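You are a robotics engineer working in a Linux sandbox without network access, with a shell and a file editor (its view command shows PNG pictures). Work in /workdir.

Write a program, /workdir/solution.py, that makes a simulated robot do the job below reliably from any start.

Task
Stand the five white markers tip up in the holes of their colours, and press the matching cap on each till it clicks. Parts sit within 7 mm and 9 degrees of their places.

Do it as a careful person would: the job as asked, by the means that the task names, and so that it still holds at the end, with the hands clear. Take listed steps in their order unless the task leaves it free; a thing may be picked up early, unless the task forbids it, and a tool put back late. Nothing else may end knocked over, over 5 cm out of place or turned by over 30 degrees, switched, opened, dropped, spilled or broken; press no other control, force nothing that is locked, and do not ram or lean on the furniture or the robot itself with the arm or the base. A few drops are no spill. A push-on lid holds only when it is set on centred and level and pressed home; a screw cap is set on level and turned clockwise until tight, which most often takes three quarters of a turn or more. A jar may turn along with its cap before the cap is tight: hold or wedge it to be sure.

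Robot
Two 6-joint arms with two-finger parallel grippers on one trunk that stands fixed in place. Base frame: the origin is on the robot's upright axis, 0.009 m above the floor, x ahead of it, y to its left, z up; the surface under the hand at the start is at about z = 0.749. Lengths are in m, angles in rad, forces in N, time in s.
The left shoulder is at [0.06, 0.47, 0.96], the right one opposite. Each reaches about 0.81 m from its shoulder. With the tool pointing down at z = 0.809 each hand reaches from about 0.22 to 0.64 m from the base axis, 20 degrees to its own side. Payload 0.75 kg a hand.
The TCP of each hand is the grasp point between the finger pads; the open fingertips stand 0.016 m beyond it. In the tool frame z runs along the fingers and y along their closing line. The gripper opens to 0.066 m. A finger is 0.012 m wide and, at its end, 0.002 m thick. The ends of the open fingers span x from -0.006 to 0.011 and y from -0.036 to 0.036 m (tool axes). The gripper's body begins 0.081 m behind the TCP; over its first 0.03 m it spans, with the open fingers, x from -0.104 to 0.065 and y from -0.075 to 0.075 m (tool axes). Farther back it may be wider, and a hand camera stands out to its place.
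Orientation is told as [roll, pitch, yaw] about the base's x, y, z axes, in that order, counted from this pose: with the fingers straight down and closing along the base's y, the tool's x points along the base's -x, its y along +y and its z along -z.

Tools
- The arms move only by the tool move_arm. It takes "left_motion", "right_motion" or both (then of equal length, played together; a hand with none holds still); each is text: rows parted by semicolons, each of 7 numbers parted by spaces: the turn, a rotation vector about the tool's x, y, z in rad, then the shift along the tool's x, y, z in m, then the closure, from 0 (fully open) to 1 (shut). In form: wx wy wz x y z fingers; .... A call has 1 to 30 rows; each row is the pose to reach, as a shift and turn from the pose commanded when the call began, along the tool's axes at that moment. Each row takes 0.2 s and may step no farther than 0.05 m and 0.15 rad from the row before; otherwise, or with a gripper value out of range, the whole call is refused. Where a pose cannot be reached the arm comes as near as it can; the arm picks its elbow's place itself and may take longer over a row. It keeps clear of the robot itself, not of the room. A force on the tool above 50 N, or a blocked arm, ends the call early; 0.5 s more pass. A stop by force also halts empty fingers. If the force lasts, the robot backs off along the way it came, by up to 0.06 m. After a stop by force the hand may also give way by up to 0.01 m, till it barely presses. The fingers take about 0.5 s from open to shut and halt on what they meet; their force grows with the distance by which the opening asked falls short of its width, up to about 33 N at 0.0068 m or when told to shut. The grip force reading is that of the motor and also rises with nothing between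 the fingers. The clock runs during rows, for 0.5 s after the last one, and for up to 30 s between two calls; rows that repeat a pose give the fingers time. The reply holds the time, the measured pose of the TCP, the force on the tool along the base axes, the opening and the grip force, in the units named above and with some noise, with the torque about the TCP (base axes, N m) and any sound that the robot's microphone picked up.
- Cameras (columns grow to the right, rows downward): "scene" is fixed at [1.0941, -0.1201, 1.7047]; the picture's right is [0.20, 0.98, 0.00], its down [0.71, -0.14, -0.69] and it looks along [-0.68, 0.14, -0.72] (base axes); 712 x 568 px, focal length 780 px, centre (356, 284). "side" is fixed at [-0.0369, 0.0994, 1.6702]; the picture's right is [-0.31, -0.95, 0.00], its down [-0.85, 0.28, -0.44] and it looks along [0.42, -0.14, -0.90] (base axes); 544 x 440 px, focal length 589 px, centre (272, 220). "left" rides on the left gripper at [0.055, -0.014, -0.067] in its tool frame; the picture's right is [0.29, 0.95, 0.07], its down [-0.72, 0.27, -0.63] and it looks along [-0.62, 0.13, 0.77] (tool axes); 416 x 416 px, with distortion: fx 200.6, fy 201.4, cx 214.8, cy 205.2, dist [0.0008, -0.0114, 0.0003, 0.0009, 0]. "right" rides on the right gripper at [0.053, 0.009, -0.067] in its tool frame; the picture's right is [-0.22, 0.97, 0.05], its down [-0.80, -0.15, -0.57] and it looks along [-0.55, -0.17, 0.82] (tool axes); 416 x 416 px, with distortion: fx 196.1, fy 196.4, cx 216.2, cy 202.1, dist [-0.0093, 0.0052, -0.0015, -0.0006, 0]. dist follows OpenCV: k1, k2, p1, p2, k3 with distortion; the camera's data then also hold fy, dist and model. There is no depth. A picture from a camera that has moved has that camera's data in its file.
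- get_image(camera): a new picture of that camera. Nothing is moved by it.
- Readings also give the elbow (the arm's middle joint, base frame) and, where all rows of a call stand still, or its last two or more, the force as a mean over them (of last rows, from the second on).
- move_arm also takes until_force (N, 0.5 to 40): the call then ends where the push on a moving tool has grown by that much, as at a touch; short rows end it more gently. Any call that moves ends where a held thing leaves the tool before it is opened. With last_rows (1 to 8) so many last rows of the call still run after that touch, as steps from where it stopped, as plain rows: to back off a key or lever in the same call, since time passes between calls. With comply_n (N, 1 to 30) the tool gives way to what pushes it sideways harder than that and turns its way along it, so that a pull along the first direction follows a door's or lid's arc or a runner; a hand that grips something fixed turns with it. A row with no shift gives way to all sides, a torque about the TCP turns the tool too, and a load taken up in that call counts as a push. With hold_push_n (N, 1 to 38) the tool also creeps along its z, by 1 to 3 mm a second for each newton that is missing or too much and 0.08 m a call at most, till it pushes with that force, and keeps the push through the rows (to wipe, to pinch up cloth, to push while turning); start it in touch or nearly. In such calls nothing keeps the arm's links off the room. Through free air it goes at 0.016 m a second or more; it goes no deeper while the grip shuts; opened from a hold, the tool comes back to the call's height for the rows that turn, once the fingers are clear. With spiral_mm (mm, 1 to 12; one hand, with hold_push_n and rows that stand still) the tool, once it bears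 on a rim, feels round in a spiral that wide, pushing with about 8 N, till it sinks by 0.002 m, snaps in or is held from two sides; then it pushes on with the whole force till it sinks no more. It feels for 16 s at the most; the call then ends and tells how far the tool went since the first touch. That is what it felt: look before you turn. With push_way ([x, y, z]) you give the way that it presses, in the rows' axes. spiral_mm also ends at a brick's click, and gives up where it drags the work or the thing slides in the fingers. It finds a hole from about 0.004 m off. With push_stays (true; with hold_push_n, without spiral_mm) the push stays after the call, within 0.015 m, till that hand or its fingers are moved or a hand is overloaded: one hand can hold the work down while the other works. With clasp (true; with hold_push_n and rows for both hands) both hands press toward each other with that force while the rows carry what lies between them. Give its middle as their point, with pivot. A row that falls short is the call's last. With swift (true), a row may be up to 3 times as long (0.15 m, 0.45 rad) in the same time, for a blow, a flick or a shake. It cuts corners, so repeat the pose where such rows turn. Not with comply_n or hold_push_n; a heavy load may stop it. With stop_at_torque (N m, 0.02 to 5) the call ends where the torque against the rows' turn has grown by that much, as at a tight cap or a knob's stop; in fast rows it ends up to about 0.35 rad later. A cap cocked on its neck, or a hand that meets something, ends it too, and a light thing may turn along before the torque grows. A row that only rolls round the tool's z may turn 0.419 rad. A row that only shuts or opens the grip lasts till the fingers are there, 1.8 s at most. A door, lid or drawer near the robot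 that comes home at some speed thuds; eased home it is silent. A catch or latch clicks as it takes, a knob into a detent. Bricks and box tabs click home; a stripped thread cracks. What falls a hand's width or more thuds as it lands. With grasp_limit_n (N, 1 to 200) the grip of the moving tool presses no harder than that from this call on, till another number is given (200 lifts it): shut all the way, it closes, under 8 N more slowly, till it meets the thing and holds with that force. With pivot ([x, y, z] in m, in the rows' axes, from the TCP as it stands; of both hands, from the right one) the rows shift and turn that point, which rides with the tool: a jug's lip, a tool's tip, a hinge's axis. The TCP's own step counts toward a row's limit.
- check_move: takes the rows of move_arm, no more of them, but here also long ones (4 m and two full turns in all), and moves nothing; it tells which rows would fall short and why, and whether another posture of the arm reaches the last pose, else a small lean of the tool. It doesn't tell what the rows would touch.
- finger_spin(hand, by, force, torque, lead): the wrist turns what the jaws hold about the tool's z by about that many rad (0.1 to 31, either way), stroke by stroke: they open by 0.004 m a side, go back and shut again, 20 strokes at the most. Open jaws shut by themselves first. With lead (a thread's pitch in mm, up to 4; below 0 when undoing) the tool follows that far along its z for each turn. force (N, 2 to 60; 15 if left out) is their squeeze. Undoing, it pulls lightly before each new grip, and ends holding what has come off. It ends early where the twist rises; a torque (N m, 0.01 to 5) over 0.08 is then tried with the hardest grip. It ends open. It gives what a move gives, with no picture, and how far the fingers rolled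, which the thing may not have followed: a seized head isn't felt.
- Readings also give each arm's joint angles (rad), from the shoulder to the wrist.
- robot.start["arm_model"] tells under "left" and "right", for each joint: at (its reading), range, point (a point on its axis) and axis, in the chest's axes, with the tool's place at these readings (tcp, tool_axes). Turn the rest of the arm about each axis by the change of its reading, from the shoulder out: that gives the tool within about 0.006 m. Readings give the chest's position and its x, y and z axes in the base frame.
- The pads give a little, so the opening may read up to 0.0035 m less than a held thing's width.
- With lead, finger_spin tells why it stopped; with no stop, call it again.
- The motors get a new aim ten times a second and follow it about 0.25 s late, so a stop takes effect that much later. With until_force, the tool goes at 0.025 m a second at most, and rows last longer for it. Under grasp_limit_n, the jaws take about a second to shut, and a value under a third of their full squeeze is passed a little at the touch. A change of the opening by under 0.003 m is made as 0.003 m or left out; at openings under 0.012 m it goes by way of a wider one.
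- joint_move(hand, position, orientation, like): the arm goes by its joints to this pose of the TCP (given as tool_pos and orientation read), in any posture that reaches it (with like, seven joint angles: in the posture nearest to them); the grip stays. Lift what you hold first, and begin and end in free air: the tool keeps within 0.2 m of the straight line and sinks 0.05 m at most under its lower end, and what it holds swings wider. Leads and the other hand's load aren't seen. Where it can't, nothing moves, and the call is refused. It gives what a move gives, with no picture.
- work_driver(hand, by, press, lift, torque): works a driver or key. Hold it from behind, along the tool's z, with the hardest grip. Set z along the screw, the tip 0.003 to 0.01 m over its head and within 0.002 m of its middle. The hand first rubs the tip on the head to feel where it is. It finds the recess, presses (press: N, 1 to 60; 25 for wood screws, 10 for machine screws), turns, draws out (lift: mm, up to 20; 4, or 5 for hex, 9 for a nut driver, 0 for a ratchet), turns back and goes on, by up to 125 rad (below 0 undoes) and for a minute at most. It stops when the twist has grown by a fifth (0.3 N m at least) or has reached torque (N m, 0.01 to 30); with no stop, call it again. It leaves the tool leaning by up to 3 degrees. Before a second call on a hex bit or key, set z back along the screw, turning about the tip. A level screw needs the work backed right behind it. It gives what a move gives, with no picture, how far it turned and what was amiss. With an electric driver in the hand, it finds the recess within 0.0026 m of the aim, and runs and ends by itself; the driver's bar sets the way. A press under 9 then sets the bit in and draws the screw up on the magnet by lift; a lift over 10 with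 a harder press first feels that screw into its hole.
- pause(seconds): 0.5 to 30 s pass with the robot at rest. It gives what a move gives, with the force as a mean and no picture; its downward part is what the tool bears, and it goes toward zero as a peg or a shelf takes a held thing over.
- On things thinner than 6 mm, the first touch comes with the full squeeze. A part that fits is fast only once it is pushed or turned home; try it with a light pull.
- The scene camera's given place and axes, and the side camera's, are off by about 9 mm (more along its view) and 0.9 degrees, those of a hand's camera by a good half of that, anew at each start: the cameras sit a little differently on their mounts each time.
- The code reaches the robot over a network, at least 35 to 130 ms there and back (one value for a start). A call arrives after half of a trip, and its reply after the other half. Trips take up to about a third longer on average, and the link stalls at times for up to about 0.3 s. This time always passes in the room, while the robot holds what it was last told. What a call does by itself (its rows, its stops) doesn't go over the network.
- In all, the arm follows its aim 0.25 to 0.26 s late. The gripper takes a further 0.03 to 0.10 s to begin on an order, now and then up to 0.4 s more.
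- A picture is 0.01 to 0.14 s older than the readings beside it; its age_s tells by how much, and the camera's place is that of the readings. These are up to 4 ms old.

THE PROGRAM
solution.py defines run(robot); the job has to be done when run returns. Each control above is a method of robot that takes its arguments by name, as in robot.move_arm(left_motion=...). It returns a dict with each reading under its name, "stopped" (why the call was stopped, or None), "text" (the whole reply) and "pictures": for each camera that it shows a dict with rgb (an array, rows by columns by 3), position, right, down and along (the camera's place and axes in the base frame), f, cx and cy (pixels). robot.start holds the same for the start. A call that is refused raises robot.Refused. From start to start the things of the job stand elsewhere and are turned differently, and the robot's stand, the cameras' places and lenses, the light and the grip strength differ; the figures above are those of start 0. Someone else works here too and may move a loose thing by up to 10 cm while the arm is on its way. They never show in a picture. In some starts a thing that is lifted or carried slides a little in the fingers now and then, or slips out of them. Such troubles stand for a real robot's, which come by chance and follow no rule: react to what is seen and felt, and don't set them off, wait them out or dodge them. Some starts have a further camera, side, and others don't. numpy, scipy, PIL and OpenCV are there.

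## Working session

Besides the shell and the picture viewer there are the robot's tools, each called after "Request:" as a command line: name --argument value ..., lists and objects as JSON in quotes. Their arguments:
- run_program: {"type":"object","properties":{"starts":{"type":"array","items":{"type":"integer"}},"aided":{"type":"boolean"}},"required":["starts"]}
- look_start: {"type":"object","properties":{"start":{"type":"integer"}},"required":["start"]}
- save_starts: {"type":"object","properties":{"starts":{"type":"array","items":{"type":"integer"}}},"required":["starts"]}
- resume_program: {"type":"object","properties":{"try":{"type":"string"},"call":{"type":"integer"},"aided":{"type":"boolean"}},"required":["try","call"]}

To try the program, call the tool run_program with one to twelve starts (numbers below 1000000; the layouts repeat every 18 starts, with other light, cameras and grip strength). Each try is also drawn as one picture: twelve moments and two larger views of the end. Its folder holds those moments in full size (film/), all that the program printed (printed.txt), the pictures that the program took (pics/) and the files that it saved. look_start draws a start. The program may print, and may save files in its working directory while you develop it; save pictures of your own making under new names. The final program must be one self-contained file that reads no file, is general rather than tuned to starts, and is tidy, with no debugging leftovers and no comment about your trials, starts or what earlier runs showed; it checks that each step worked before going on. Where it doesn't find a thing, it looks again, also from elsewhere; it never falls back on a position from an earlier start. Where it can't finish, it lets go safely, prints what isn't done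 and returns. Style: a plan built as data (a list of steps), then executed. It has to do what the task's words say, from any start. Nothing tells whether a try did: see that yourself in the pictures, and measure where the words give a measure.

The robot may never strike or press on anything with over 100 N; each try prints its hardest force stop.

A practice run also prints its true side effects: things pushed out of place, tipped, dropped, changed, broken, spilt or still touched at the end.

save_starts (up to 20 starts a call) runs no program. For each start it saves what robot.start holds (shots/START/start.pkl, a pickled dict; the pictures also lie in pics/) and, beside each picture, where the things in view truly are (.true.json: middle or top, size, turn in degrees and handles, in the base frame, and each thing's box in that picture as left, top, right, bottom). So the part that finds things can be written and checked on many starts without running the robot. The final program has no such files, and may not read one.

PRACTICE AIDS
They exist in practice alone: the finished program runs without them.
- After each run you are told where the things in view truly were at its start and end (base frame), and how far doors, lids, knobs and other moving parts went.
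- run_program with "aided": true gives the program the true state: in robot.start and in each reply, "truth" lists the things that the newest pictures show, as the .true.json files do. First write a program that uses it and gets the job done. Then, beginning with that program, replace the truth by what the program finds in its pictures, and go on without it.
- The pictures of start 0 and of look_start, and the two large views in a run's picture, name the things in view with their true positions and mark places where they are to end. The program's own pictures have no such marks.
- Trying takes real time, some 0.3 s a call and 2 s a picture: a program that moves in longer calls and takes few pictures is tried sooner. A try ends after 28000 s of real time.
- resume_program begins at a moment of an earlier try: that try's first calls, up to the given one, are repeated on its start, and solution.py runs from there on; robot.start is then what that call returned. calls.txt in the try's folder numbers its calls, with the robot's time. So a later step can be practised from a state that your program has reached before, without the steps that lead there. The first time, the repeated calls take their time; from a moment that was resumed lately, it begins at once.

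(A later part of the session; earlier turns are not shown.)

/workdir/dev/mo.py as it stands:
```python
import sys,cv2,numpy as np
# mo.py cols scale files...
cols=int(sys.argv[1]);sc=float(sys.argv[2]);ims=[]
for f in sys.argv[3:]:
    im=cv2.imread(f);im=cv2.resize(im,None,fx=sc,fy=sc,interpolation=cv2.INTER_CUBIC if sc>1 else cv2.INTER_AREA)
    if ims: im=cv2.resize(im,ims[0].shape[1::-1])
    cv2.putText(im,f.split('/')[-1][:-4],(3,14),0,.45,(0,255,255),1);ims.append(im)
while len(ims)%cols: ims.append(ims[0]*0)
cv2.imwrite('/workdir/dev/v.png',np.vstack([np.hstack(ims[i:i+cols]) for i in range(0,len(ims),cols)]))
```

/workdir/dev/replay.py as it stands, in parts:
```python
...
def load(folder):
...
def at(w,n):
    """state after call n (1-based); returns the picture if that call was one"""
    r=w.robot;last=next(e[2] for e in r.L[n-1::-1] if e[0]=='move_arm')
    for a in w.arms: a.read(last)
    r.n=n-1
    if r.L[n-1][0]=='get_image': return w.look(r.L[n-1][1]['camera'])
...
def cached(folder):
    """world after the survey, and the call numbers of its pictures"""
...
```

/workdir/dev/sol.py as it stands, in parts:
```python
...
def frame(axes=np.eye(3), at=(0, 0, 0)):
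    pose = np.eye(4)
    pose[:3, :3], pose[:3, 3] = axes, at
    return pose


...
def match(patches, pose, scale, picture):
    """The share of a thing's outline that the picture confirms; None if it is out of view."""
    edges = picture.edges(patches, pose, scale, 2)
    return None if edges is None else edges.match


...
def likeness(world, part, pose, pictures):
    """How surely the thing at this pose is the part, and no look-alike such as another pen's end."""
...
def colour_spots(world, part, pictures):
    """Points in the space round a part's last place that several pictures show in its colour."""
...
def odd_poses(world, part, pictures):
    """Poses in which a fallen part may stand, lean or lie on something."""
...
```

Request:
run_program --starts '[245,246,247,248,249,250]'

```text
start 245: the program ran to its end; ended at 971 s after 686 calls; force stops 0; side effects: none; picture: runs/028_start245/film.png
truly, at the start (base frame, m): marker stand middle [0.508, 0.046, 0.786], turned -100.0 degrees; red brush marker middle [0.447, -0.083, 0.77], turned -95.0 degrees; orange brush marker middle [0.449, -0.142, 0.77], turned -84.0 degrees; green brush marker middle [0.369, 0.005, 0.77], turned 160.0 degrees; blue brush marker middle [0.404, 0.113, 0.77], turned 104.0 degrees; purple brush marker middle [0.489, 0.248, 0.77], turned 82.0 degrees; red marker cap middle [0.371, 0.207, 0.77], turned 81.0 degrees; orange marker cap middle [0.442, 0.054, 0.77], turned 85.0 degrees; green marker cap middle [0.352, -0.11, 0.77], turned 50.0 degrees; blue marker cap middle [0.484, 0.198, 0.77], turned -155.0 degrees; purple marker cap middle [0.542, -0.121, 0.772], turned 174.0 degrees; white thumb nut middle [0.325, -0.364, 0.793], turned -59.0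 degrees; runner cover middle [0.326, -0.366, 0.78], turned -59.0 degrees; flower print scrap middle [0.675, 0.282, 0.765], turned -159.0 degrees; refill middle [0.324, -0.361, 0.775], turned -59.0 degrees; purple runner middle [0.326, -0.366, 0.781], turned -59.0 degrees
truly, at the end (base frame, m): marker stand middle [0.508, 0.049, 0.786], turned -100.0 degrees; red brush marker middle [0.522, 0.126, 0.835], turned -71.0 degrees; orange brush marker middle [0.608, 0.085, 0.772], turned 98.0 degrees; green brush marker middle [0.508, 0.049, 0.835], turned -82.0 degrees; blue brush marker middle [0.503, 0.01, 0.835], turned -99.0 degrees; purple brush marker middle [0.495, -0.027, 0.835], turned -101.0 degrees; red marker cap middle [0.522, 0.126, 0.886], turned 53.0 degrees; orange marker cap middle [0.411, -0.038, 0.77], turned -177.0 degrees; green marker cap middle [0.508, 0.049, 0.886], turned -169.0 degrees; blue marker cap middle [0.503, 0.01, 0.886], turned 169.0 degrees; purple marker cap middle [0.495, -0.027, 0.886], turned 170.0 degrees; white thumb nut middle [0.325, -0.364, 0.793], turned -59.0 degrees; runner cover middle [0.326, -0.366, 0.78], turned -59.0 degrees; refill middle [0.324, -0.361, 0.775], turned -59.0 degrees; purple runner middle [0.326, -0.366, 0.781], turned -59.0 degrees; cassette middle [0.472, -0.39, 0.772], turned -74.0 degrees
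truly, parts that move: tape runner roller turns from 0 (shut) to 360 (open) degrees: 0 at the start, 0 to 0 on the way, 0 at the end
Trying to stand the red marker in its hole: the stand has been moved.
Trying to get the hands free: test drop.
Trying to stand the orange marker in its hole: the orange marker jams in its hole.
Trying to stand the orange marker in its hole: test drop.
Trying to stand the orange marker in its hole: no arm can take the orange marker to its hole.
Trying to stand the orange marker in its hole: no arm can take the orange marker to its hole.
Trying to stand the orange marker in its hole: no arm can take the orange marker to its hole.
Trying to stand the orange marker in its hole: no arm can take the orange marker to its hole.
Trying to put the red cap on: the stand has been moved.
Trying to put the red cap on: test drop.
Trying to put the blue cap on: test drop.
Not in place: orange marker, orange cap.

start 246: the program ran to its end; ended at 864 s after 587 calls; force stops 0; side effects: none; picture: runs/028_start246/film.png
truly, at the start (base frame, m): marker stand middle [0.459, 0.078, 0.784], turned -102.0 degrees; red brush marker middle [0.368, 0.249, 0.768], turned 91.0 degrees; orange brush marker middle [0.396, -0.185, 0.768], turned -90.0 degrees; green brush marker middle [0.409, -0.075, 0.768], turned 80.0 degrees; blue brush marker middle [0.434, 0.209, 0.768], turned -91.0 degrees; purple brush marker middle [0.329, 0.156, 0.768], turned 174.0 degrees; red marker cap middle [0.304, -0.149, 0.768], turned -84.0 degrees; orange marker cap middle [0.289, 0.163, 0.768], turned 128.0 degrees; green marker cap middle [0.365, 0.003, 0.768], turned 153.0 degrees; blue marker cap middle [0.385, 0.105, 0.768], turned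 135.0 degrees; purple marker cap middle [0.342, 0.305, 0.768], turned -98.0 degrees; white thumb nut middle [0.333, -0.404, 0.792], turned -51.0 degrees; runner cover middle [0.335, -0.405, 0.778], turned -51.0 degrees; refill middle [0.332, -0.401, 0.773], turned -51.0 degrees; flower print scrap middle [0.617, 0.313, 0.763], turned -154.0 degrees; purple runner middle [0.335, -0.405, 0.78], turned -51.0 degrees
truly, at the end (base frame, m): marker stand middle [0.459, 0.077, 0.784], turned -102.0 degrees; red brush marker middle [0.475, 0.151, 0.83], turned -100.0 degrees; orange brush marker middle [0.467, 0.114, 0.83], turned -72.0 degrees; green brush marker middle [0.459, 0.077, 0.83], turned -70.0 degrees; blue brush marker middle [0.452, 0.04, 0.83], turned -102.0 degrees; purple brush marker middle [0.443, 0.004, 0.83], turned -95.0 degrees; red marker cap middle [0.475, 0.151, 0.88], turned 78.0 degrees; orange marker cap middle [0.467, 0.114, 0.88], turned 169.0 degrees; green marker cap middle [0.459, 0.077, 0.88], turned 96.0 degrees; blue marker cap middle [0.452, 0.04, 0.88], turned 179.0 degrees; purple marker cap middle [0.443, 0.004, 0.88], turned -161.0 degrees; white thumb nut middle [0.333, -0.404, 0.792], turned -51.0 degrees; runner cover middle [0.335, -0.405, 0.778], turned -51.0 degrees; refill middle [0.332, -0.401, 0.773], turned -51.0 degrees; purple runner middle [0.335, -0.405, 0.78], turned -51.0 degrees; cassette middle [0.493, -0.41, 0.769], turned -43.0 degrees
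truly, parts that move: tape runner roller turns from 0 (shut) to 360 (open) degrees: 0 at the start, 0 to 0 on the way, 0 at the end
Trying to stand the orange marker in its hole: the orange marker is not seen between the fingers.
Trying to put the red cap on: test drop.
Trying to put the orange cap on: the orange cap is no longer where it was.
Trying to put the green cap on: test drop.
All five markers stand in their holes, capped.

start 247: the program ran to its end; ended at 1849 s after 1043 calls; force stops 2, the hardest at 65 N; side effects: none; picture: runs/028_start247/film.png
truly, at the start (base frame, m): marker stand middle [0.367, -0.252, 0.787], turned -177.0 degrees; red brush marker middle [0.366, 0.153, 0.772], turned 75.0 degrees; orange brush marker middle [0.285, -0.011, 0.772], turned -172.0 degrees; green brush marker middle [0.37, 0.231, 0.772], turned -93.0 degrees; blue brush marker middle [0.38, -0.19, 0.772], turned -90.0 degrees; purple brush marker middle [0.372, -0.106, 0.772], turned 96.0 degrees; red marker cap middle [0.342, 0.271, 0.772], turned -43.0 degrees; orange marker cap middle [0.426, 0.087, 0.772], turned -14.0 degrees; green marker cap middle [0.335, -0.032, 0.772], turned -76.0 degrees; blue marker cap middle [0.384, 0.017, 0.772], turned -112.0 degrees; purple marker cap middle [0.365, 0.057, 0.772], turned 29.0 degrees; white thumb nut middle [0.289, -0.442, 0.797], turned -96.0 degrees; cassette middle [0.461, -0.457, 0.773], turned -50.0 degrees; runner cover middle [0.288, -0.444, 0.783], turned -96.0 degrees; refill middle [0.289, -0.439, 0.777], turned -96.0 degrees; purple runner middle [0.288, -0.444, 0.784], turned -96.0 degrees
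truly, at the end (base frame, m): marker stand middle [0.382, -0.247, 0.787], turned -176.0 degrees; red brush marker middle [0.443, -0.307, 0.798], turned -11.0 degrees; orange brush marker middle [0.419, -0.244, 0.834], turned 3.0 degrees; green brush marker middle [0.383, -0.247, 0.834], turned 3.0 degrees; blue brush marker middle [0.345, -0.25, 0.834], turned -87.0 degrees; purple brush marker middle [0.306, -0.252, 0.834], turned -173.0 degrees; red marker cap middle [0.342, 0.271, 0.772], turned -43.0 degrees; orange marker cap middle [0.343, -0.195, 0.773], turned 151.0 degrees; green marker cap middle [0.323, -0.251, 0.827], turned -88.0 degrees; blue marker cap middle [0.385, 0.016, 0.772], turned -112.0 degrees; purple marker cap middle [0.254, -0.242, 0.782], turned -87.0 degrees; white thumb nut middle [0.289, -0.442, 0.797], turned -96.0 degrees; runner cover middle [0.288, -0.444, 0.783], turned -96.0 degrees; refill middle [0.289, -0.439, 0.777], turned -96.0 degrees; purple runner middle [0.288, -0.444, 0.784], turned -96.0 degrees; cassette middle [0.461, -0.457, 0.773], turned -50.0 degrees
the red marker: the red marker was not found.
Trying to stand the orange marker in its hole: the orange marker is no longer where it was.
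Trying to stand the orange marker in its hole: the orange marker jams in its hole.
Trying to stand the green marker in its hole: the green marker is not seen between the fingers.
Trying to stand the blue marker in its hole: test drop.
Trying to find the red marker: the red marker was not found.
Trying to put the purple cap on: test drop.
Trying to put the purple cap on: something is in the way of the right hand.
Trying to put the orange cap on: test drop.
Trying to put the orange cap on: no arm can take the orange cap to its hole.
Trying to put the green cap on: test drop.
Trying to put the green cap on: no arm can take the green cap to its hole.
Trying to put the blue cap on: the blue marker is not seen in its hole.
Trying to find the blue marker: the blue marker was not found.
Trying to stand the blue marker in its hole: the blue marker is no longer where it was.
Trying to find the blue marker: the blue marker was not found.
Trying to find the blue marker: the blue marker was not found.
Trying to find the blue marker: the blue marker was not found.
Trying to put the purple cap on: the right arm fell short (stopped in row 3 (right hand): the force on the tool passed its limit at 65 N (the readings are from after the stop); the commanded pose is now the measured one).
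Trying to put the purple cap on: the right arm fell short (out of reach).
Trying to put the orange cap on: no arm can take the orange cap to its hole.
Trying to put the orange cap on: no arm can take the orange cap to its hole.
Trying to put the green cap on: no arm can take the green cap to its hole.
Trying to put the green cap on: no arm can take the green cap to its hole.
Trying to put the purple cap on: something is in the way of the right hand.
Trying to put the purple cap on: the right arm fell short (stopped in row 4 (right hand): the force on the tool passed its limit at 63 N (the readings are from after the stop); the commanded pose is now the measured one).
Trying to put the orange cap on: no arm can take the orange cap to its hole.
Trying to put the orange cap on: no arm can take the orange cap to its hole.
Trying to put the green cap on: no arm can take the green cap to its hole.
Trying to put the green cap on: no arm can take the green cap to its hole.
Not in place: red marker, blue marker, red cap, orange cap, green cap, blue cap, purple cap.

start 248: the program ran to its end; ended at 924 s after 670 calls; force stops 0; side effects: none; picture: runs/028_start248/film.png
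truly, at the start (base frame, m): marker stand middle [0.424, 0.137, 0.778], turned 84.0 degrees; red brush marker middle [0.445, -0.02, 0.763], turned -91.0 degrees; orange brush marker middle [0.435, 0.346, 0.763], turned -105.0 degrees; green brush marker middle [0.342, 0.13, 0.763], turned 175.0 degrees; blue brush marker middle [0.442, 0.267, 0.763], turned -88.0 degrees; purple brush marker middle [0.417, -0.063, 0.763], turned -95.0 degrees; red marker cap middle [0.518, -0.143, 0.763], turned 120.0 degrees; orange marker cap middle [0.334, 0.343, 0.763], turned -98.0 degrees; green marker cap middle [0.431, 0.444, 0.763], turned -86.0 degrees; blue marker cap middle [0.53, -0.068, 0.763], turned -90.0 degrees; purple marker cap middle [0.326, 0.259, 0.763], turned -159.0 degrees; sky blue brush end cap middle [0.57, 0.571, 0.763], turned -2.0 degrees; white thumb nut middle [0.386, -0.332, 0.784], turned -94.0 degrees; runner cover middle [0.386, -0.334, 0.771], turned -94.0 degrees; refill middle [0.386, -0.33, 0.767], turned -94.0 degrees; purple runner middle [0.386, -0.334, 0.773], turned -94.0 degrees
truly, at the end (base frame, m): marker stand middle [0.423, 0.137, 0.778], turned 83.0 degrees; red brush marker middle [0.415, 0.062, 0.825], turned -87.0 degrees; orange brush marker middle [0.42, 0.099, 0.825], turned -97.0 degrees; green brush marker middle [0.424, 0.137, 0.825], turned 85.0 degrees; blue brush marker middle [0.428, 0.174, 0.825], turned 83.0 degrees; purple brush marker middle [0.432, 0.212, 0.825], turned 179.0 degrees; red marker cap middle [0.415, 0.062, 0.875], turned -170.0 degrees; orange marker cap middle [0.42, 0.099, 0.875], turned 149.0 degrees; green marker cap middle [0.424, 0.137, 0.875], turned 172.0 degrees; blue marker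 cap middle [0.428, 0.174, 0.875], turned 154.0 degrees; purple marker cap middle [0.432, 0.212, 0.875], turned -179.0 degrees; white thumb nut middle [0.386, -0.332, 0.784], turned -94.0 degrees; runner cover middle [0.386, -0.334, 0.771], turned -94.0 degrees; refill middle [0.386, -0.33, 0.767], turned -94.0 degrees; purple runner middle [0.386, -0.334, 0.773], turned -94.0 degrees; cassette middle [0.521, -0.345, 0.764], turned -50.0 degrees
truly, parts that move: tape runner roller turns from 0 (shut) to 360 (open) degrees: -0 at the start, -0 to -0 on the way, -0 at the end
Trying to stand the purple marker in its hole: test drop.
Trying to stand the green marker in its hole: test drop.
Trying to stand the blue marker in its hole: test drop.
All five markers stand in their holes, capped.

start 249: the program ran to its end; ended at 958 s after 689 calls; force stops 0; side effects: none; picture: runs/028_start249/film.png
truly, at the start (base frame, m): marker stand middle [0.43, 0.049, 0.786], turned -89.0 degrees; red brush marker middle [0.371, -0.222, 0.77], turned 97.0 degrees; orange brush marker middle [0.315, 0.147, 0.77], turned -102.0 degrees; green brush marker middle [0.371, 0.238, 0.77], turned 71.0 degrees; blue brush marker middle [0.303, -0.104, 0.77], turned 85.0 degrees; purple brush marker middle [0.312, -0.014, 0.77], turned -11.0 degrees; red marker cap middle [0.455, 0.201, 0.77], turned -100.0 degrees; orange marker cap middle [0.416, -0.115, 0.77], turned 105.0 degrees; green marker cap middle [0.324, -0.167, 0.77], turned 176.0 degrees; blue marker cap middle [0.428, 0.313, 0.77], turned 126.0 degrees; purple marker cap middle [0.262, -0.01, 0.77], turned 38.0 degrees; white thumb nut middle [0.284, -0.396, 0.79], turned -38.0 degrees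; runner cover middle [0.286, -0.397, 0.778], turned -38.0 degrees; refill middle [0.282, -0.395, 0.773], turned -38.0 degrees; purple runner middle [0.286, -0.397, 0.779], turned -38.0 degrees; clear tape runner middle [0.634, -0.209, 0.776], turned -93.0 degrees
truly, at the end (base frame, m): marker stand middle [0.43, 0.049, 0.786], turned -89.0 degrees; red brush marker middle [0.43, 0.127, 0.834], turned -58.0 degrees; orange brush marker middle [0.431, 0.088, 0.834], turned 94.0 degrees; green brush marker middle [0.431, 0.05, 0.834], turned -89.0 degrees; blue brush marker middle [0.431, 0.01, 0.834], turned -90.0 degrees; purple brush marker middle [0.432, -0.028, 0.834], turned -89.0 degrees; red marker cap middle [0.43, 0.127, 0.885], turned -179.0 degrees; orange marker cap middle [0.431, 0.088, 0.885], turned -173.0 degrees; green marker cap middle [0.431, 0.05, 0.885], turned -169.0 degrees; blue marker cap middle [0.431, 0.01, 0.885], turned -178.0 degrees; purple marker cap middle [0.432, -0.028, 0.885], turned -155.0 degrees; white thumb nut middle [0.284, -0.396, 0.79], turned -38.0 degrees; runner cover middle [0.286, -0.397, 0.778], turned -38.0 degrees; refill middle [0.282, -0.395, 0.773], turned -38.0 degrees; purple runner middle [0.286, -0.397, 0.779], turned -38.0 degrees; cassette middle [0.416, -0.5, 0.771], turned -43.0 degrees
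truly, parts that move: tape runner roller turns from 0 (shut) to 360 (open) degrees: 0 at the start, 0 to 0 on the way, 0 at the end
Trying to stand the red marker in its hole: the stand has been moved.
Trying to stand the orange marker in its hole: test drop.
Trying to stand the orange marker in its hole: test drop.
Trying to stand the green marker in its hole: the green marker is not seen between the fingers.
Trying to put the red cap on: the stand has been moved.
All five markers stand in their holes, capped.

start 250: the program ran to its end; ended at 1072 s after 767 calls; force stops 0; side effects: none; picture: runs/028_start250/film.png
truly, at the start (base frame, m): marker stand middle [0.454, 0.049, 0.79], turned -94.0 degrees; red brush marker middle [0.413, 0.199, 0.774], turned -85.0 degrees; orange brush marker middle [0.339, 0.244, 0.774], turned 89.0 degrees; green brush marker middle [0.424, -0.091, 0.774], turned -88.0 degrees; blue brush marker middle [0.425, -0.13, 0.774], turned -89.0 degrees; purple brush marker middle [0.383, 0.093, 0.774], turned -9.0 degrees; red marker cap middle [0.31, -0.084, 0.774], turned 61.0 degrees; orange marker cap middle [0.436, 0.26, 0.774], turned 1.0 degrees; green marker cap middle [0.333, 0.015, 0.774], turned 44.0 degrees; blue marker cap middle [0.285, 0.051, 0.774], turned -45.0 degrees; purple marker cap middle [0.354, -0.211, 0.774], turned -57.0 degrees; white thumb nut middle [0.338, -0.423, 0.798], turned -65.0 degrees; runner cover middle [0.339, -0.425, 0.784], turned -65.0 degrees; flower print scrap middle [0.595, 0.298, 0.769], turned -152.0 degrees; refill middle [0.336, -0.421, 0.779], turned -65.0 degrees; purple runner middle [0.339, -0.425, 0.786], turned -65.0 degrees
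truly, at the end (base frame, m): marker stand middle [0.453, 0.049, 0.79], turned -93.0 degrees; red brush marker middle [0.457, 0.127, 0.838], turned -139.0 degrees; orange brush marker middle [0.456, 0.088, 0.838], turned -93.0 degrees; green brush marker middle [0.453, 0.049, 0.838], turned -86.0 degrees; blue brush marker middle [0.451, 0.011, 0.838], turned -88.0 degrees; purple brush marker middle [0.449, -0.028, 0.838], turned -94.0 degrees; red marker cap middle [0.457, 0.127, 0.889], turned 167.0 degrees; orange marker cap middle [0.456, 0.088, 0.889], turned 179.0 degrees; green marker cap middle [0.453, 0.049, 0.889], turned 173.0 degrees; blue marker cap middle [0.451, 0.011, 0.889], turned -134.0 degrees; purple marker cap middle [0.449, -0.028, 0.889], turned -179.0 degrees; white thumb nut middle [0.338, -0.423, 0.798], turned -65.0 degrees; runner cover middle [0.339, -0.425, 0.784], turned -65.0 degrees; refill middle [0.336, -0.421, 0.779], turned -65.0 degrees; purple runner middle [0.339, -0.425, 0.786], turned -65.0 degrees; cassette middle [0.459, -0.398, 0.775], turned -111.0 degrees
truly, parts that move: tape runner roller turns from 0 (shut) to 360 (open) degrees: 0 at the start, 0 to 0 on the way, 0 at the end
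Trying to stand the red marker in its hole: test drop.
Trying to stand the red marker in its hole: test drop.
Trying to stand the orange marker in its hole: test drop.
Trying to put the red cap on: test drop.
Trying to put the orange cap on: test drop.
Trying to put the blue cap on: test drop.
Trying to put the blue cap on: the blue cap is no longer where it was.
Trying to put the purple cap on: the purple cap is no longer where it was.
Trying to put the blue cap on: the blue cap is no longer where it was.
All five markers stand in their holes, capped.
```

```bash
cd /workdir && python dev/rep.py 028 | cut -c1-200
```

```text
== 028_start245
   125 FAILED SHIFT belief of the stand
   129 FAILED stand the red marker in its hole the stand has been moved
   130 FAILED DROP red marker [529.5 -74.8 836.5] [0.4 0.1 0.9]
   132 FAILED get the hands free test drop
   246 FAILED DROP orange marker [512.5  87.2 804.5] [-0.  0.  1.]
   248 FAILED REGRIP 0.014
   251 FAILED stand the orange marker in its hole the orange marker jams in its hole
   261 moved orange marker [-33.5  -4.   -0.4]
   296 FAILED DROP orange marker [488.   79.5 830.6] [-0. -0.  1.]
   298 FAILED stand the orange marker in its hole test drop
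   420 FAILED stand the orange marker in its hole no arm can take the orange marker to its hole
   422 FAILED stand the orange marker in its hole no arm can take the orange marker to its hole
   424 FAILED stand the orange marker in its hole no arm can take the orange marker to its hole
   426 FAILED stand the orange marker in its hole no arm can take the orange marker to its hole
   437 FAILED SHIFT belief of the stand
   441 FAILED put the red cap on the stand has been moved
   469 FAILED DROP red cap [522.  128.7 890. ] [-0. -0.  1.]
   471 FAILED put the red cap on test drop
   538 FAILED DROP green cap [507.7  52.6 880.4] [ 0. -0.  1.]
   540 FAILED REGRIP 0.014
   603 FAILED DROP blue cap [501.   12.7 900.7] [0. 0. 1.]
   605 FAILED put the blue cap on test drop
   cal 13 12 probes 0120112000001201 down 21 4 31 36 33 snaps 12 12 12 12 cov 1.0 1.0 1.0 1.0 | 148lean0.28 232hole0.60 250downF18 276lean0.24 311lean0.24 347idoc0.41 420idoc0.63 422idoc0.63 424idoc0.
== 028_start246
   107 FAILED DROP orange marker [454.5 109.6 824.4] [ 0. -0.  1.]
   109 FAILED REGRIP 0.013
   117 FAILED stand the orange marker in its hole the orange marker is not seen between the fingers
   257 FAILED DROP red cap [447.6 156.3 912. ] [0. 0. 1.]
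   258 HEARD heard: thud put the red cap
   259 FAILED put the red cap on test drop
   325 FAILED put the orange cap on the orange cap is no longer where it was
   366 FAILED DROP orange cap [466.7 114.2 873.6] [ 0. -0.  1.]
   368 FAILED REGRIP 0.014
   418 FAILED DROP green cap [411.2  91.7 899.1] [0.1 0.2 1. ]
   419 HEARD heard: thud put the green cap
   420 FAILED put the green cap on test drop
   cal 13 13 probes 1011101010111 down 30 34 34 31 snaps 12 16 12 20 16 cov 1.0 1.0 1.0 1.0 1.0 | 271endsr12 337endso7 433endsg7
== 028_start247
   92 FAILED SHIFT belief of the stand
   96 FAILED stand the purple marker in its hole the stand has been moved
   165 FAILED DROP red marker [ 442.  -294.   835.5] [0. 0. 1.]
   167 FAILED stand the red marker in its hole test drop
   208 FAILED find the red marker the red marker was not found
   246 FAILED find the red marker the red marker was not found
   285 FAILED find the red marker the red marker was not found
   296 FAILED stand the orange marker in its hole the orange marker is no longer where it was
   343 FAILED stand the orange marker in its hole the orange marker jams in its hole
   392 FAILED DROP green marker [ 376.4 -249.1  807.2] [0. 0. 1.]
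   394 FAILED REGRIP 0.013
   397 FAILED stand the green marker in its hole the green marker is not seen between the fingers
   430 FAILED DROP blue marker [ 336.8 -257.2  818.4] [0. 0. 1.]
   432 FAILED stand the blue marker in its hole test drop
   526 FAILED find the red marker the red marker was not found
  slid 552 stand the orange marker [-1.6  0.1  0.3 -2.3] [0.5 0.8] 7.348
   593 FAILED SHIFT belief of the stand
   611 FAILED DROP purple cap [ 256.4 -244.5  917.7] [-0.  0.  1.]
   612 HEARD heard: thud put the purple cap
   613 FAILED put the purple cap on test drop
   634 FAILED put the purple cap on something is in the way of the right hand
   679 FAILED DROP orange cap [ 358.1 -171.   921.4] [0. 0. 1.]
   680 HEARD heard: thud put the orange cap
   681 FAILED put the orange cap on test drop
   701 FAILED put the orange cap on no arm can take the orange cap to its hole
   717 FAILED DROP green cap [ 331.2 -255.6  922.4] [-0. -0.  1.]
   719 FAILED put the green cap on test drop
   747 FAILED put the green cap on no arm can take the green cap to its hole
   792 FAILED put the blue cap on the blue marker is not seen in its hole
   839 FAILED find the blue marker the blue marker was not found
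   874 FAILED stand the blue marker in its hole the blue marker is no longer where it was
   913 FAILED find the blue marker the blue marker was not found
   952 FAILED find the blue marker the blue marker was not found
   991 FAILED find the blue marker the blue marker was not found
   1000 FAILED put the purple cap on the right arm fell short (stopped in row 3 (right hand): the force on the tool passed its limit at 65 N (the readings are from after the
   1011 FAILED put the purple cap on the right arm fell short (out of reach)
   1014 FAILED put the orange cap on no arm can take the orange cap to its hole
   1016 FAILED put the orange cap on no arm can take the orange cap to its hole
   1018 FAILED put the green cap on no arm can take the green cap to its hole
   1020 FAILED put the green cap on no arm can take the green cap to its hole
   1025 FAILED put the purple cap on something is in the way of the right hand
   1033 FAILED put the purple cap on the right arm fell short (stopped in row 4 (right hand): the force on the tool passed its limit at 63 N (the readings are from after the
   1036 FAILED put the orange cap on no arm can take the orange cap to its hole
   1038 FAILED put the orange cap on no arm can take the orange cap to its hole
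   1040 FAILED put the green cap on no arm can take the green cap to its hole
   1042 FAILED put the green cap on no arm can take the green cap to its hole
   cal 13 13 probes 01001102200000000000000000000 down 30 8 34 37 snaps cov | 180lean0.0 185lean0.0 189lean0.0 193lean0.0 195lean0.0 199lean0.0 201lean0.0 205lean0.0 208lean0.33 220lean0.0 224lean0.0 
== 028_start248
   103 FAILED DROP purple marker [493.  299.8 843. ] [ 0.3 -0.9 -0.1]
   105 FAILED stand the purple marker in its hole test drop
   121 moved blue marker [-13.9  -4.6   0. ]
   308 FAILED DROP green marker [424.  132.3 801.3] [-0. -0.  1.]
   310 FAILED stand the green marker in its hole test drop
   402 FAILED DROP blue marker [369.6 349.  809.8] [ 0.6 -0.   0.8]
   404 FAILED stand the blue marker in its hole test drop
   cal 13 12 probes 0121020211111 down 30 34 34 34 33 snaps 20 12 12 12 12 cov 1.0 1.0 1.0 1.0 1.0 | 119lean0.29 121idbm0.57 131lean0.21 216hole0.48 325lean0.14 416lean0.21 471lean0.67 587lean0.67 651
== 028_start249
   75 FAILED SHIFT belief of the stand
   80 FAILED stand the red marker in its hole the stand has been moved
   147 FAILED DROP orange marker [293.7 133.8 807.7] [0.5 0.7 0.5]
   149 FAILED stand the orange marker in its hole test drop
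   164 moved green marker [13.6 27.8 -0. ]
   204 FAILED DROP orange marker [376.1 119.  823.6] [0.2 0.1 1. ]
   206 FAILED stand the orange marker in its hole test drop
   261 FAILED DROP green marker [432.1  48.3 807.7] [-0.  0.  1.]
   263 FAILED REGRIP 0.013
   270 FAILED stand the green marker in its hole the green marker is not seen between the fingers
   474 FAILED SHIFT belief of the stand
   478 FAILED put the red cap on the stand has been moved
   486 moved blue cap [ 95.1 143.   -0.5]
   cal 13 13 probes 01001218011111 down 33 33 35 33 snaps 16 16 20 16 16 cov 1.0 1.0 1.0 1.0 1.0 | 153idom0.61 162lean0.31 175lean0.23 221lean0.15 486idbc0.57
== 028_start250
   77 FAILED DROP red marker [351.7 194.2 830.2] [ 1.   0.1 -0. ]
   79 FAILED stand the red marker in its hole test drop
   111 FAILED SHIFT belief of the stand
   112 FAILED DROP red marker [391.7 232.2 828.3] [ 0.2 -0.1  1. ]
   114 FAILED stand the red marker in its hole test drop
   129 moved orange cap [17.3  0.1 -0.1]
   161 FAILED DROP orange marker [461.4  85.3 814.2] [-0.  0.  1.]
   163 FAILED stand the orange marker in its hole test drop
   407 FAILED SHIFT belief of the stand
   408 FAILED DROP red cap [372.6 147.9 922.9] [0.2 0.2 1. ]
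   409 HEARD heard: thud put the red cap
   410 FAILED put the red cap on test drop
   496 FAILED DROP orange cap [457.8  87.4 904.7] [0. 0. 1.]
   498 FAILED put the orange cap on test drop
   588 FAILED DROP blue cap [387.1  64.9 915.6] [ 0.4 -0.3  0.8]
   589 HEARD heard: thud put the blue cap
   590 FAILED put the blue cap on test drop
   630 FAILED put the blue cap on the blue cap is no longer where it was
   650 FAILED put the purple cap on the purple cap is no longer where it was
   713 FAILED put the blue cap on the blue cap is no longer where it was
   cal 13 12 probes 000112160101000101 down 35 34 36 32 35 snaps 8 8 12 16 12 cov 1.0 1.0 1.0 1.0 1.0 | 92lean0.25 97take0.56 101take0.54 127lean0.14 139endso23 168idom0.47 177lean0.18 347take0.56 349
```

```bash
cd /workdir; grep -E "^(6[0-3][0-9]|99[0-9]|10[0-3][0-9]) " runs/028_start247/trace.txt | grep -v " lean \| in place\|identify\| stand \[" | cut -c1-230 | head -50; python - <<'EOF'
import sys; sys.path.insert(0,'/workdir/dev')
from replay import *
S,L=load('/workdir/runs/028_start247')
for n in [*range(628,637),*range(995,1002)]:
    e=L[n-1]
    if e[0]=='move_arm': print(n,e[1].get('right_motion','').count(';')+1,np.array(e[2]['right_tool_pos'])*1e3,e[2]['right_contact_force'],e[2]['right_gripper_width'])
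    else: print(n,e[2]['file'][-14:])
print([L[n-1][2]['file'][-14:] for n in range(168,209) if L[n-1][0]=='get_image'])
EOF
```

```text
600 load 0.013 [ 18.5   0.1  18.6 -25. ] [ 18.1   0.   19.3 -27.4] [ 18.5   0.1  18.6 -25. ] [1.0, 1.0] 0.596
600 lined [0. 0. 0.] 0.000
602 load 0.013 [ 18.5   0.1  18.6 -25. ] [ 18.3   0.1  18.8 -26.1] [ 18.5   0.1  18.6 -25. ] [1.0, 1.0] 0.329
606 load 0.013 [ 18.5   0.1  18.6 -25. ] [ 18.3   0.1  18.9 -26.2] [ 18.5   0.1  18.6 -25. ] [1.0, 1.0] 0.327
606 lined [0. 0. 0.] 0.000
608 load 0.013 [ 18.6   0.1  18.5 -25. ] [ 18.3   0.1  18.8 -26.1] [ 18.6   0.1  18.5 -25. ] [1.0, 1.0] 0.313
611 FAILED DROP purple cap [ 256.4 -244.5  917.7] [-0.  0.  1.]
612 HEARD heard: thud
613 FAILED put the purple cap on test drop
614 STEP find the purple cap
628 ends purple cap 46.880
628 STEP put the purple cap on
630 plan purple cap -1 left (0.019, 0.42, 0, 0, 0.024) [0.96, 0.84, 0.72, 1.0, 0.78, 0.41] ('right', (0.017, -0.7, 0, 1.8325957145940461, 0.024), array([ 271.2, -273.4,  772.1]))
633 take purple cap [ 0.1 -2.  -0.1] 0.733
633 ends purple cap 53.537
634 FAILED put the purple cap on something is in the way of the right hand
635 STEP put the orange cap on
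637 plan orange cap 0.776 left (0.019, 0.42, 0, 0, 0.024) [0.78, 0.61, 0.45, 1.0, 0.85, 0.72] None
991 FAILED find the blue marker the blue marker was not found
991 STEP put the purple cap on
993 plan purple cap -1 left (0.019, 0.42, 0, 0, 0.024) [0.96, 0.84, 0.72, 1.0, 0.78, 0.41] ('right', (0.017, -0.7, 0, 1.8325957145940461, 0.024), array([ 269.9, -292.7,  772.1]))
997 take purple cap [-0.   0.1 -0.2] 0.786
997 ends purple cap 56.307
999 take purple cap [ 0.4 -0.1 -0.6] 0.831
999 ends purple cap 42.153
1000 FAILED put the purple cap on the right arm fell short (stopped in row 3 (right hand): the force on the tool passed its limit at 65 N (the readings are from after the stop); the commanded pose is now the measured one)
1001 STEP put the purple cap on
1003 plan purple cap -1 left (0.019, 0.42, 0, 0, 0.024) [0.96, 0.84, 0.72, 1.0, 0.78, 0.41] ('right', (0.017, -0.7, 0, 1.5707963267948966, 0.024), array([ 269.1, -293.6,  772.1]))
1005 take purple cap [-0.8  1.   0. ] 0.887
1005 ends purple cap 52.276
1009 take purple cap [ 0.1 -0.2 -0.2] 0.943
1009 ends purple cap 36.685
1011 FAILED put the purple cap on the right arm fell short (out of reach)
1012 STEP put the orange cap on
1014 plan orange cap -0.447 left (0.019, 0.15, 0, 0, 0.024) [0.78, 0.61, 0.45, 1.0, 0.85, 0.72] None
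1014 FAILED put the orange cap on no arm can take the orange cap to its hole
1014 STEP put the orange cap on
1016 plan orange cap -0.447 left (0.019, 0.15, 0, 0, 0.024) [0.78, 0.61, 0.45, 1.0, 0.85, 0.72] None
1016 FAILED put the orange cap on no arm can take the orange cap to its hole
1016 STEP put the green cap on
1018 plan green cap -1 left (0.019, 0.42, 0, 0, 0.024) [0.76, 0.58, 0.63, 1.0, 0.85, 0.72] None
1018 FAILED put the green cap on no arm can take the green cap to its hole
1018 STEP put the green cap on
1020 plan green cap -1 left (0.019, 0.42, 0, 0, 0.024) [0.76, 0.58, 0.63, 1.0, 0.85, 0.72] None
1020 FAILED put the green cap on no arm can take the green cap to its hole
1020 STEP put the purple cap on
1022 plan purple cap -1 left (0.019, 0.42, 0, 0, 0.024) [0.96, 0.84, 0.72, 1.0, 0.78, 0.41] ('right', (0.017, -0.7, 0, 1.8325957145940461, 0.024), array([ 271.4, -291.2,  772.1]))
1024 take purple cap [-1.   0.1 -0. ] 0.908
1024 ends purple cap 53.190
1025 FAILED put the purple cap on something is in the way of the right hand
628 /669_right.png
629 /670_scene.png
630 s/671_side.png
631 2 [ 166.2 -238.6  915.3] [0.1, -0.5, -0.4] 0.0238
632 18 [ 254.7 -245.4  850.3] [-2.5, -1.9, 2.0] 0.0238
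633 /674_right.png
634 8 [ 251.4 -245.2  815.7] [-11.7, -7.7, 27.0] 0.022
635 11 [ 262.2 -278.   853.2] [-1.0, 0.6, -4.0] 0.0238
636 /677_scene.png
995 2 [ 331.1 -469.1 1020.8] [1.9, -0.8, 0.7] 0.0239
996 16 [ 251.1 -247.9  849.7] [1.2, 0.4, 1.4] 0.0239
997 1042_right.png
998 7 [ 250.  -247.7  813.1] [-10.9, -13.1, 27.6] 0.0222
999 1044_right.png
1000 4 [ 250.6 -247.2  813.2] [-1.2, -2.8, 5.1] 0.0234
1001 10 [ 260.7 -279.9  849.8] [-1.1, 0.1, -3.4] 0.0239
['/198_scene.png', 's/199_side.png', '/203_right.png', '/207_right.png', '/209_right.png', 's/214_left.png', '/219_right.png', 's/223_left.png', 's/225_left.png', '/230_right.png', '/232_right.png', 's/237_left.png', 's/240_left.png']
```

```bash
cd /workdir && P=runs/028_start247/pics; rm -f dev/v.png; python dev/mo.py 4 1.1 $P/203_right.png $P/207_right.png $P/209_right.png $P/198_scene.png $P/674_right.png $P/1044_right.png runs/028_start247/d0600_purple_marker.jpg $P/671_side.png; grep -E "^(18[0-9]|59[0-9]) " runs/028_start247/trace.txt | cut -c1-200; grep -E "^(31[0-9]|32[0-9]|33[0-9]|34[0-3]) " runs/028_start247/trace.txt | cut -c1-200
```

```text
180 lean [  0.    0.  -37.5] [ 0.   0.  57.3] [0, 0, 0, 0, 0]
180 in place red marker [  0.    0.  -37.5] [0.0, 0.0, 0.0, 0.0]
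180 identify red marker [] [0, 0, 0, 0]
185 lean [  0.    0.  -37.5] [ 0.   0.  57.3] [0, 0, 0, 0, 0, 0]
185 in place red marker [  0.    0.  -37.5] [0.0, 0.0, 0.0, 0.0]
185 identify red marker [] [0, 0, 0, 0]
189 lean [  0.    0.  -37.5] [ 0.   0.  57.3] [0, 0, 0, 0, 0, 0, 0]
189 in place red marker [  0.    0.  -37.5] [0.0, 0.0, 0.0, 0.0, 0.0]
189 identify red marker [] [0, 0, 0, 0]
591 gripped 0.013 [2.  4.  0.1] [ 1.7 -0.3 10.8] [18.4 -0.4 18.6] [-51.9   0.1 -24.2]
593 load 0.013 [ 18.8   0.1  18.7 -25. ] [ 18.9   0.2  18.7 -24.2] [ 18.8   0.1  18.7 -25. ] [0.83, 0.85] 0.458
593 FAILED SHIFT belief of the stand
595 load 0.013 [ 18.5   0.1  18.6 -25. ] [ 18.4   0.1  18.7 -26.1] [ 18.5   0.1  18.6 -25. ] [1.0, 1.0] 0.381
597 stand [0. 0. 0.] [0.0, 0.0]
597 lean [  0.    0.  -37.5] [ 0.   0.  57.3] [0, 0]
310 stand [-0.  0.  0.] [0.92, 0.94]
310 plan orange marker 1.000 right (0.052, 0.42, 0, 0, 0.024) [-0.7, -0.59, -0.51, 1.0, 0.85, 0.72] None
314 take orange marker [-0.1 -0.  -0.2] 0.873
318 take orange marker [-0.1  0.  -0.1] 0.913
322 gripped 0.013 [-4.  -5.7  2. ] [ 1.2 -1.2 10.9] [47.1 -1.4 31.9] [-52.1   0.2 -23.8]
324 load 0.013 [ 47.5  -0.3  31.9 -24.5] [ 47.5  -0.3  32.1 -24.3] [ 47.5  -0.3  31.9 -24.5] [0.93, 0.93] 0.887
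329 stand [ 0. -0.  0.] [0.92, 0.95]
329 hole [ 0.1 -0.5 -0.1] 0.848
329 load 0.013 [ 47.6   0.   31.9 -24.5] [ 48.1   0.2  30.8 -23.6] [ 47.5   0.   32.3 -24.6] [0.83, 0.84] 1.217
333 load 0.013 [ 49.7   0.2  32.4 -24.6] [ 49.8   0.3  32.3 -24. ] [ 49.7   0.2  32.4 -24.6] [0.87, 0.86] 1.830
341 probe [-0.5  1.2 -5.5] [ 1.2 -0.8  1.9]
342 down 7.743 [-7.4 -0.7 32.7]
343 FAILED stand the orange marker in its hole the orange marker jams in its hole
```

View /workdir/dev/v.png

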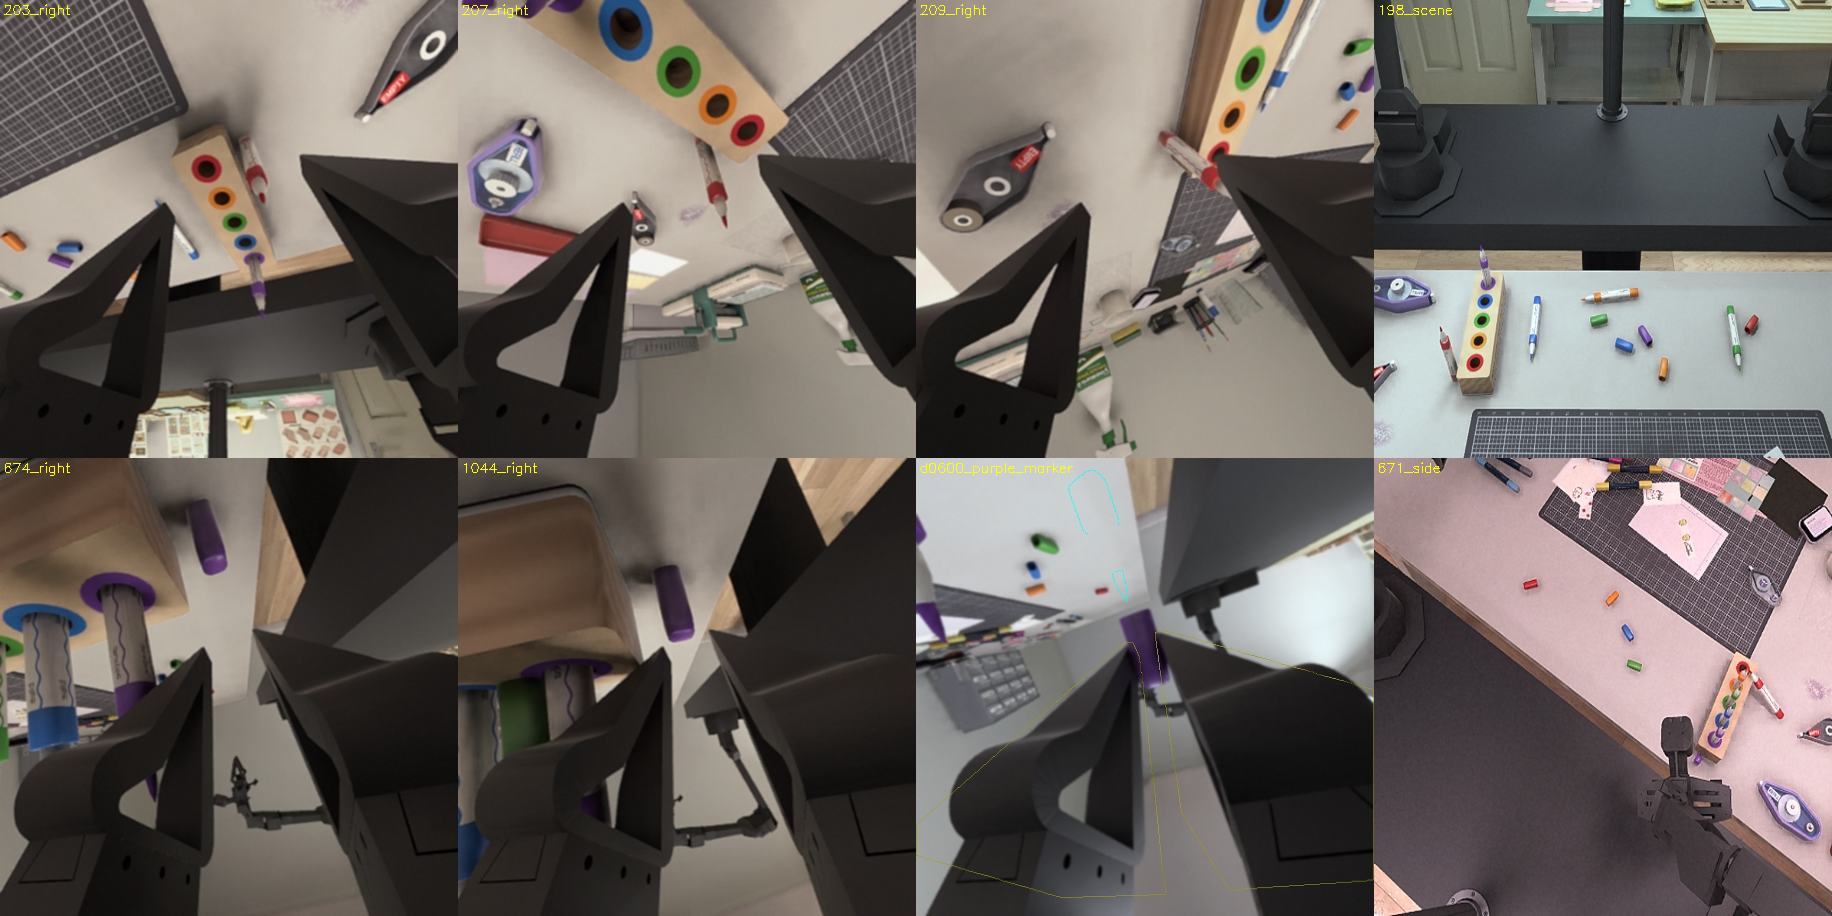

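```bash
cd /workdir/dev && cat t_odd.py && cat > t_up.py <<'EOF'
from replay import *
w,_=cached('../runs/028_start247');P=[p for p in (at(w,n) for n in range(168,181)) if p];m=w.markers['red'];m.pose=frame(at=(.442,-.294,.835));m.state='lost';m.ever_seen=True
print([p.camera for p in P],w.table)
print(colour_spots(w,m,P)*1e3)
for q in odd_poses(w,m,P): print(q[:3,3]*1e3,q[:3,2]*10,[match(m.patches,q,w.scale,p) for p in P],likeness(w,m,q,P))
EOF
python t_up.py
```

```text
from replay import *
import time
for folder in sorted(glob.glob('/workdir/runs/'+sys.argv[1]+'*')):
    w,_=cached(folder);T=[l.split() for l in open(folder+'/trace.txt')];L=w.robot.L
    for i,t in enumerate(T):
        if t[1:3]!=['FAILED','DROP']: continue
        part=(w.markers if t[4]=='marker' else w.caps)[t[3]];pos=np.array(re.findall(r'\[(.*?)\]',' '.join(t))[0].split(),float)/1e3
        ids=[int(u[0]) for u in T[i:] if u[1]=='identify' and u[2:4]==t[3:5]]
        ids=[n for k,n in enumerate(ids) if n-int(t[0])<36 and (k==0 or n-ids[k-1]<8)][:5]
        if not ids: continue
        P=[at(w,n) for n in [ids[0]-1]+ids];P=[p for p in P if p];check_stand(w,P[:2])
        part.pose=frame(part.pose[:3,:3],pos);st=part.state;part.state='lost'
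        if part.kind=='cap': w.markers[part.colour].state='placed'
        for k in sorted({3,len(P)}):
            t0=time.time();C=odd_poses(w,part,P[:k]);sc=[likeness(w,part,c,P[:k]) for c in C];o=np.argsort(sc)[::-1]
            ly=whereabouts(w,[part],P[:k]).get(part)
            log=[];sol.trace=lambda *a:log.append(a);ip=is_in_place(w,part,P[:k]);sol.trace=lambda *a:None
            print(folder[-3:],t[0],part.name,k,'flat',None if ly is None else round(likeness(w,part,ly,P[:k]),2),'odd',[(round(sc[j],2),(middle(part,C[j])-w.table*Z)*1e3,round(C[j][2,2],2)) for j in o[:1]],np.round(np.array(sc)[o[1:4]]*100),ip,np.array([np.nan if x is None else x for x in log[-1][-1]]),'%.1fs'%(time.time()-t0))
        part.state='lost'
['scene', 'side', 'right', 'right', 'right'] 0.7649315603616337
[[ 442.  -258.   808.9]
 [ 442.  -242.   804.9]
 [ 438.  -294.   844.9]
 [ 442.  -438.   780.9]
 [ 422.  -250.   776.9]]
[ 443.6 -229.   794.1] [-0.6 -7.7  6.3] [0.18461538461538463, 0.2894736842105263, 0.2537313432835821, 0.20270270270270271, 0.4666666666666667] 0
[ 438.5 -306.3  857.4] [ 0.4  7.7 -6.4] [0.14705882352941177, 0.24390243902439024, 0.20588235294117646, 0.10975609756097561, 0.5526315789473685] 0
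[ 440.  -296.2  850.3] [-2.2  5.  -8.3] [0.2222222222222222, 0.1794871794871795, 0.22, 0.15384615384615385, 0.1956521739130435] 0
[ 422.  -248.3  777.9] [ 2.  -5.4  8.2] [0.3442622950819672, 0.23076923076923078, 0.19696969696969696, 0.2054794520547945, 0.09803921568627451] 0
```

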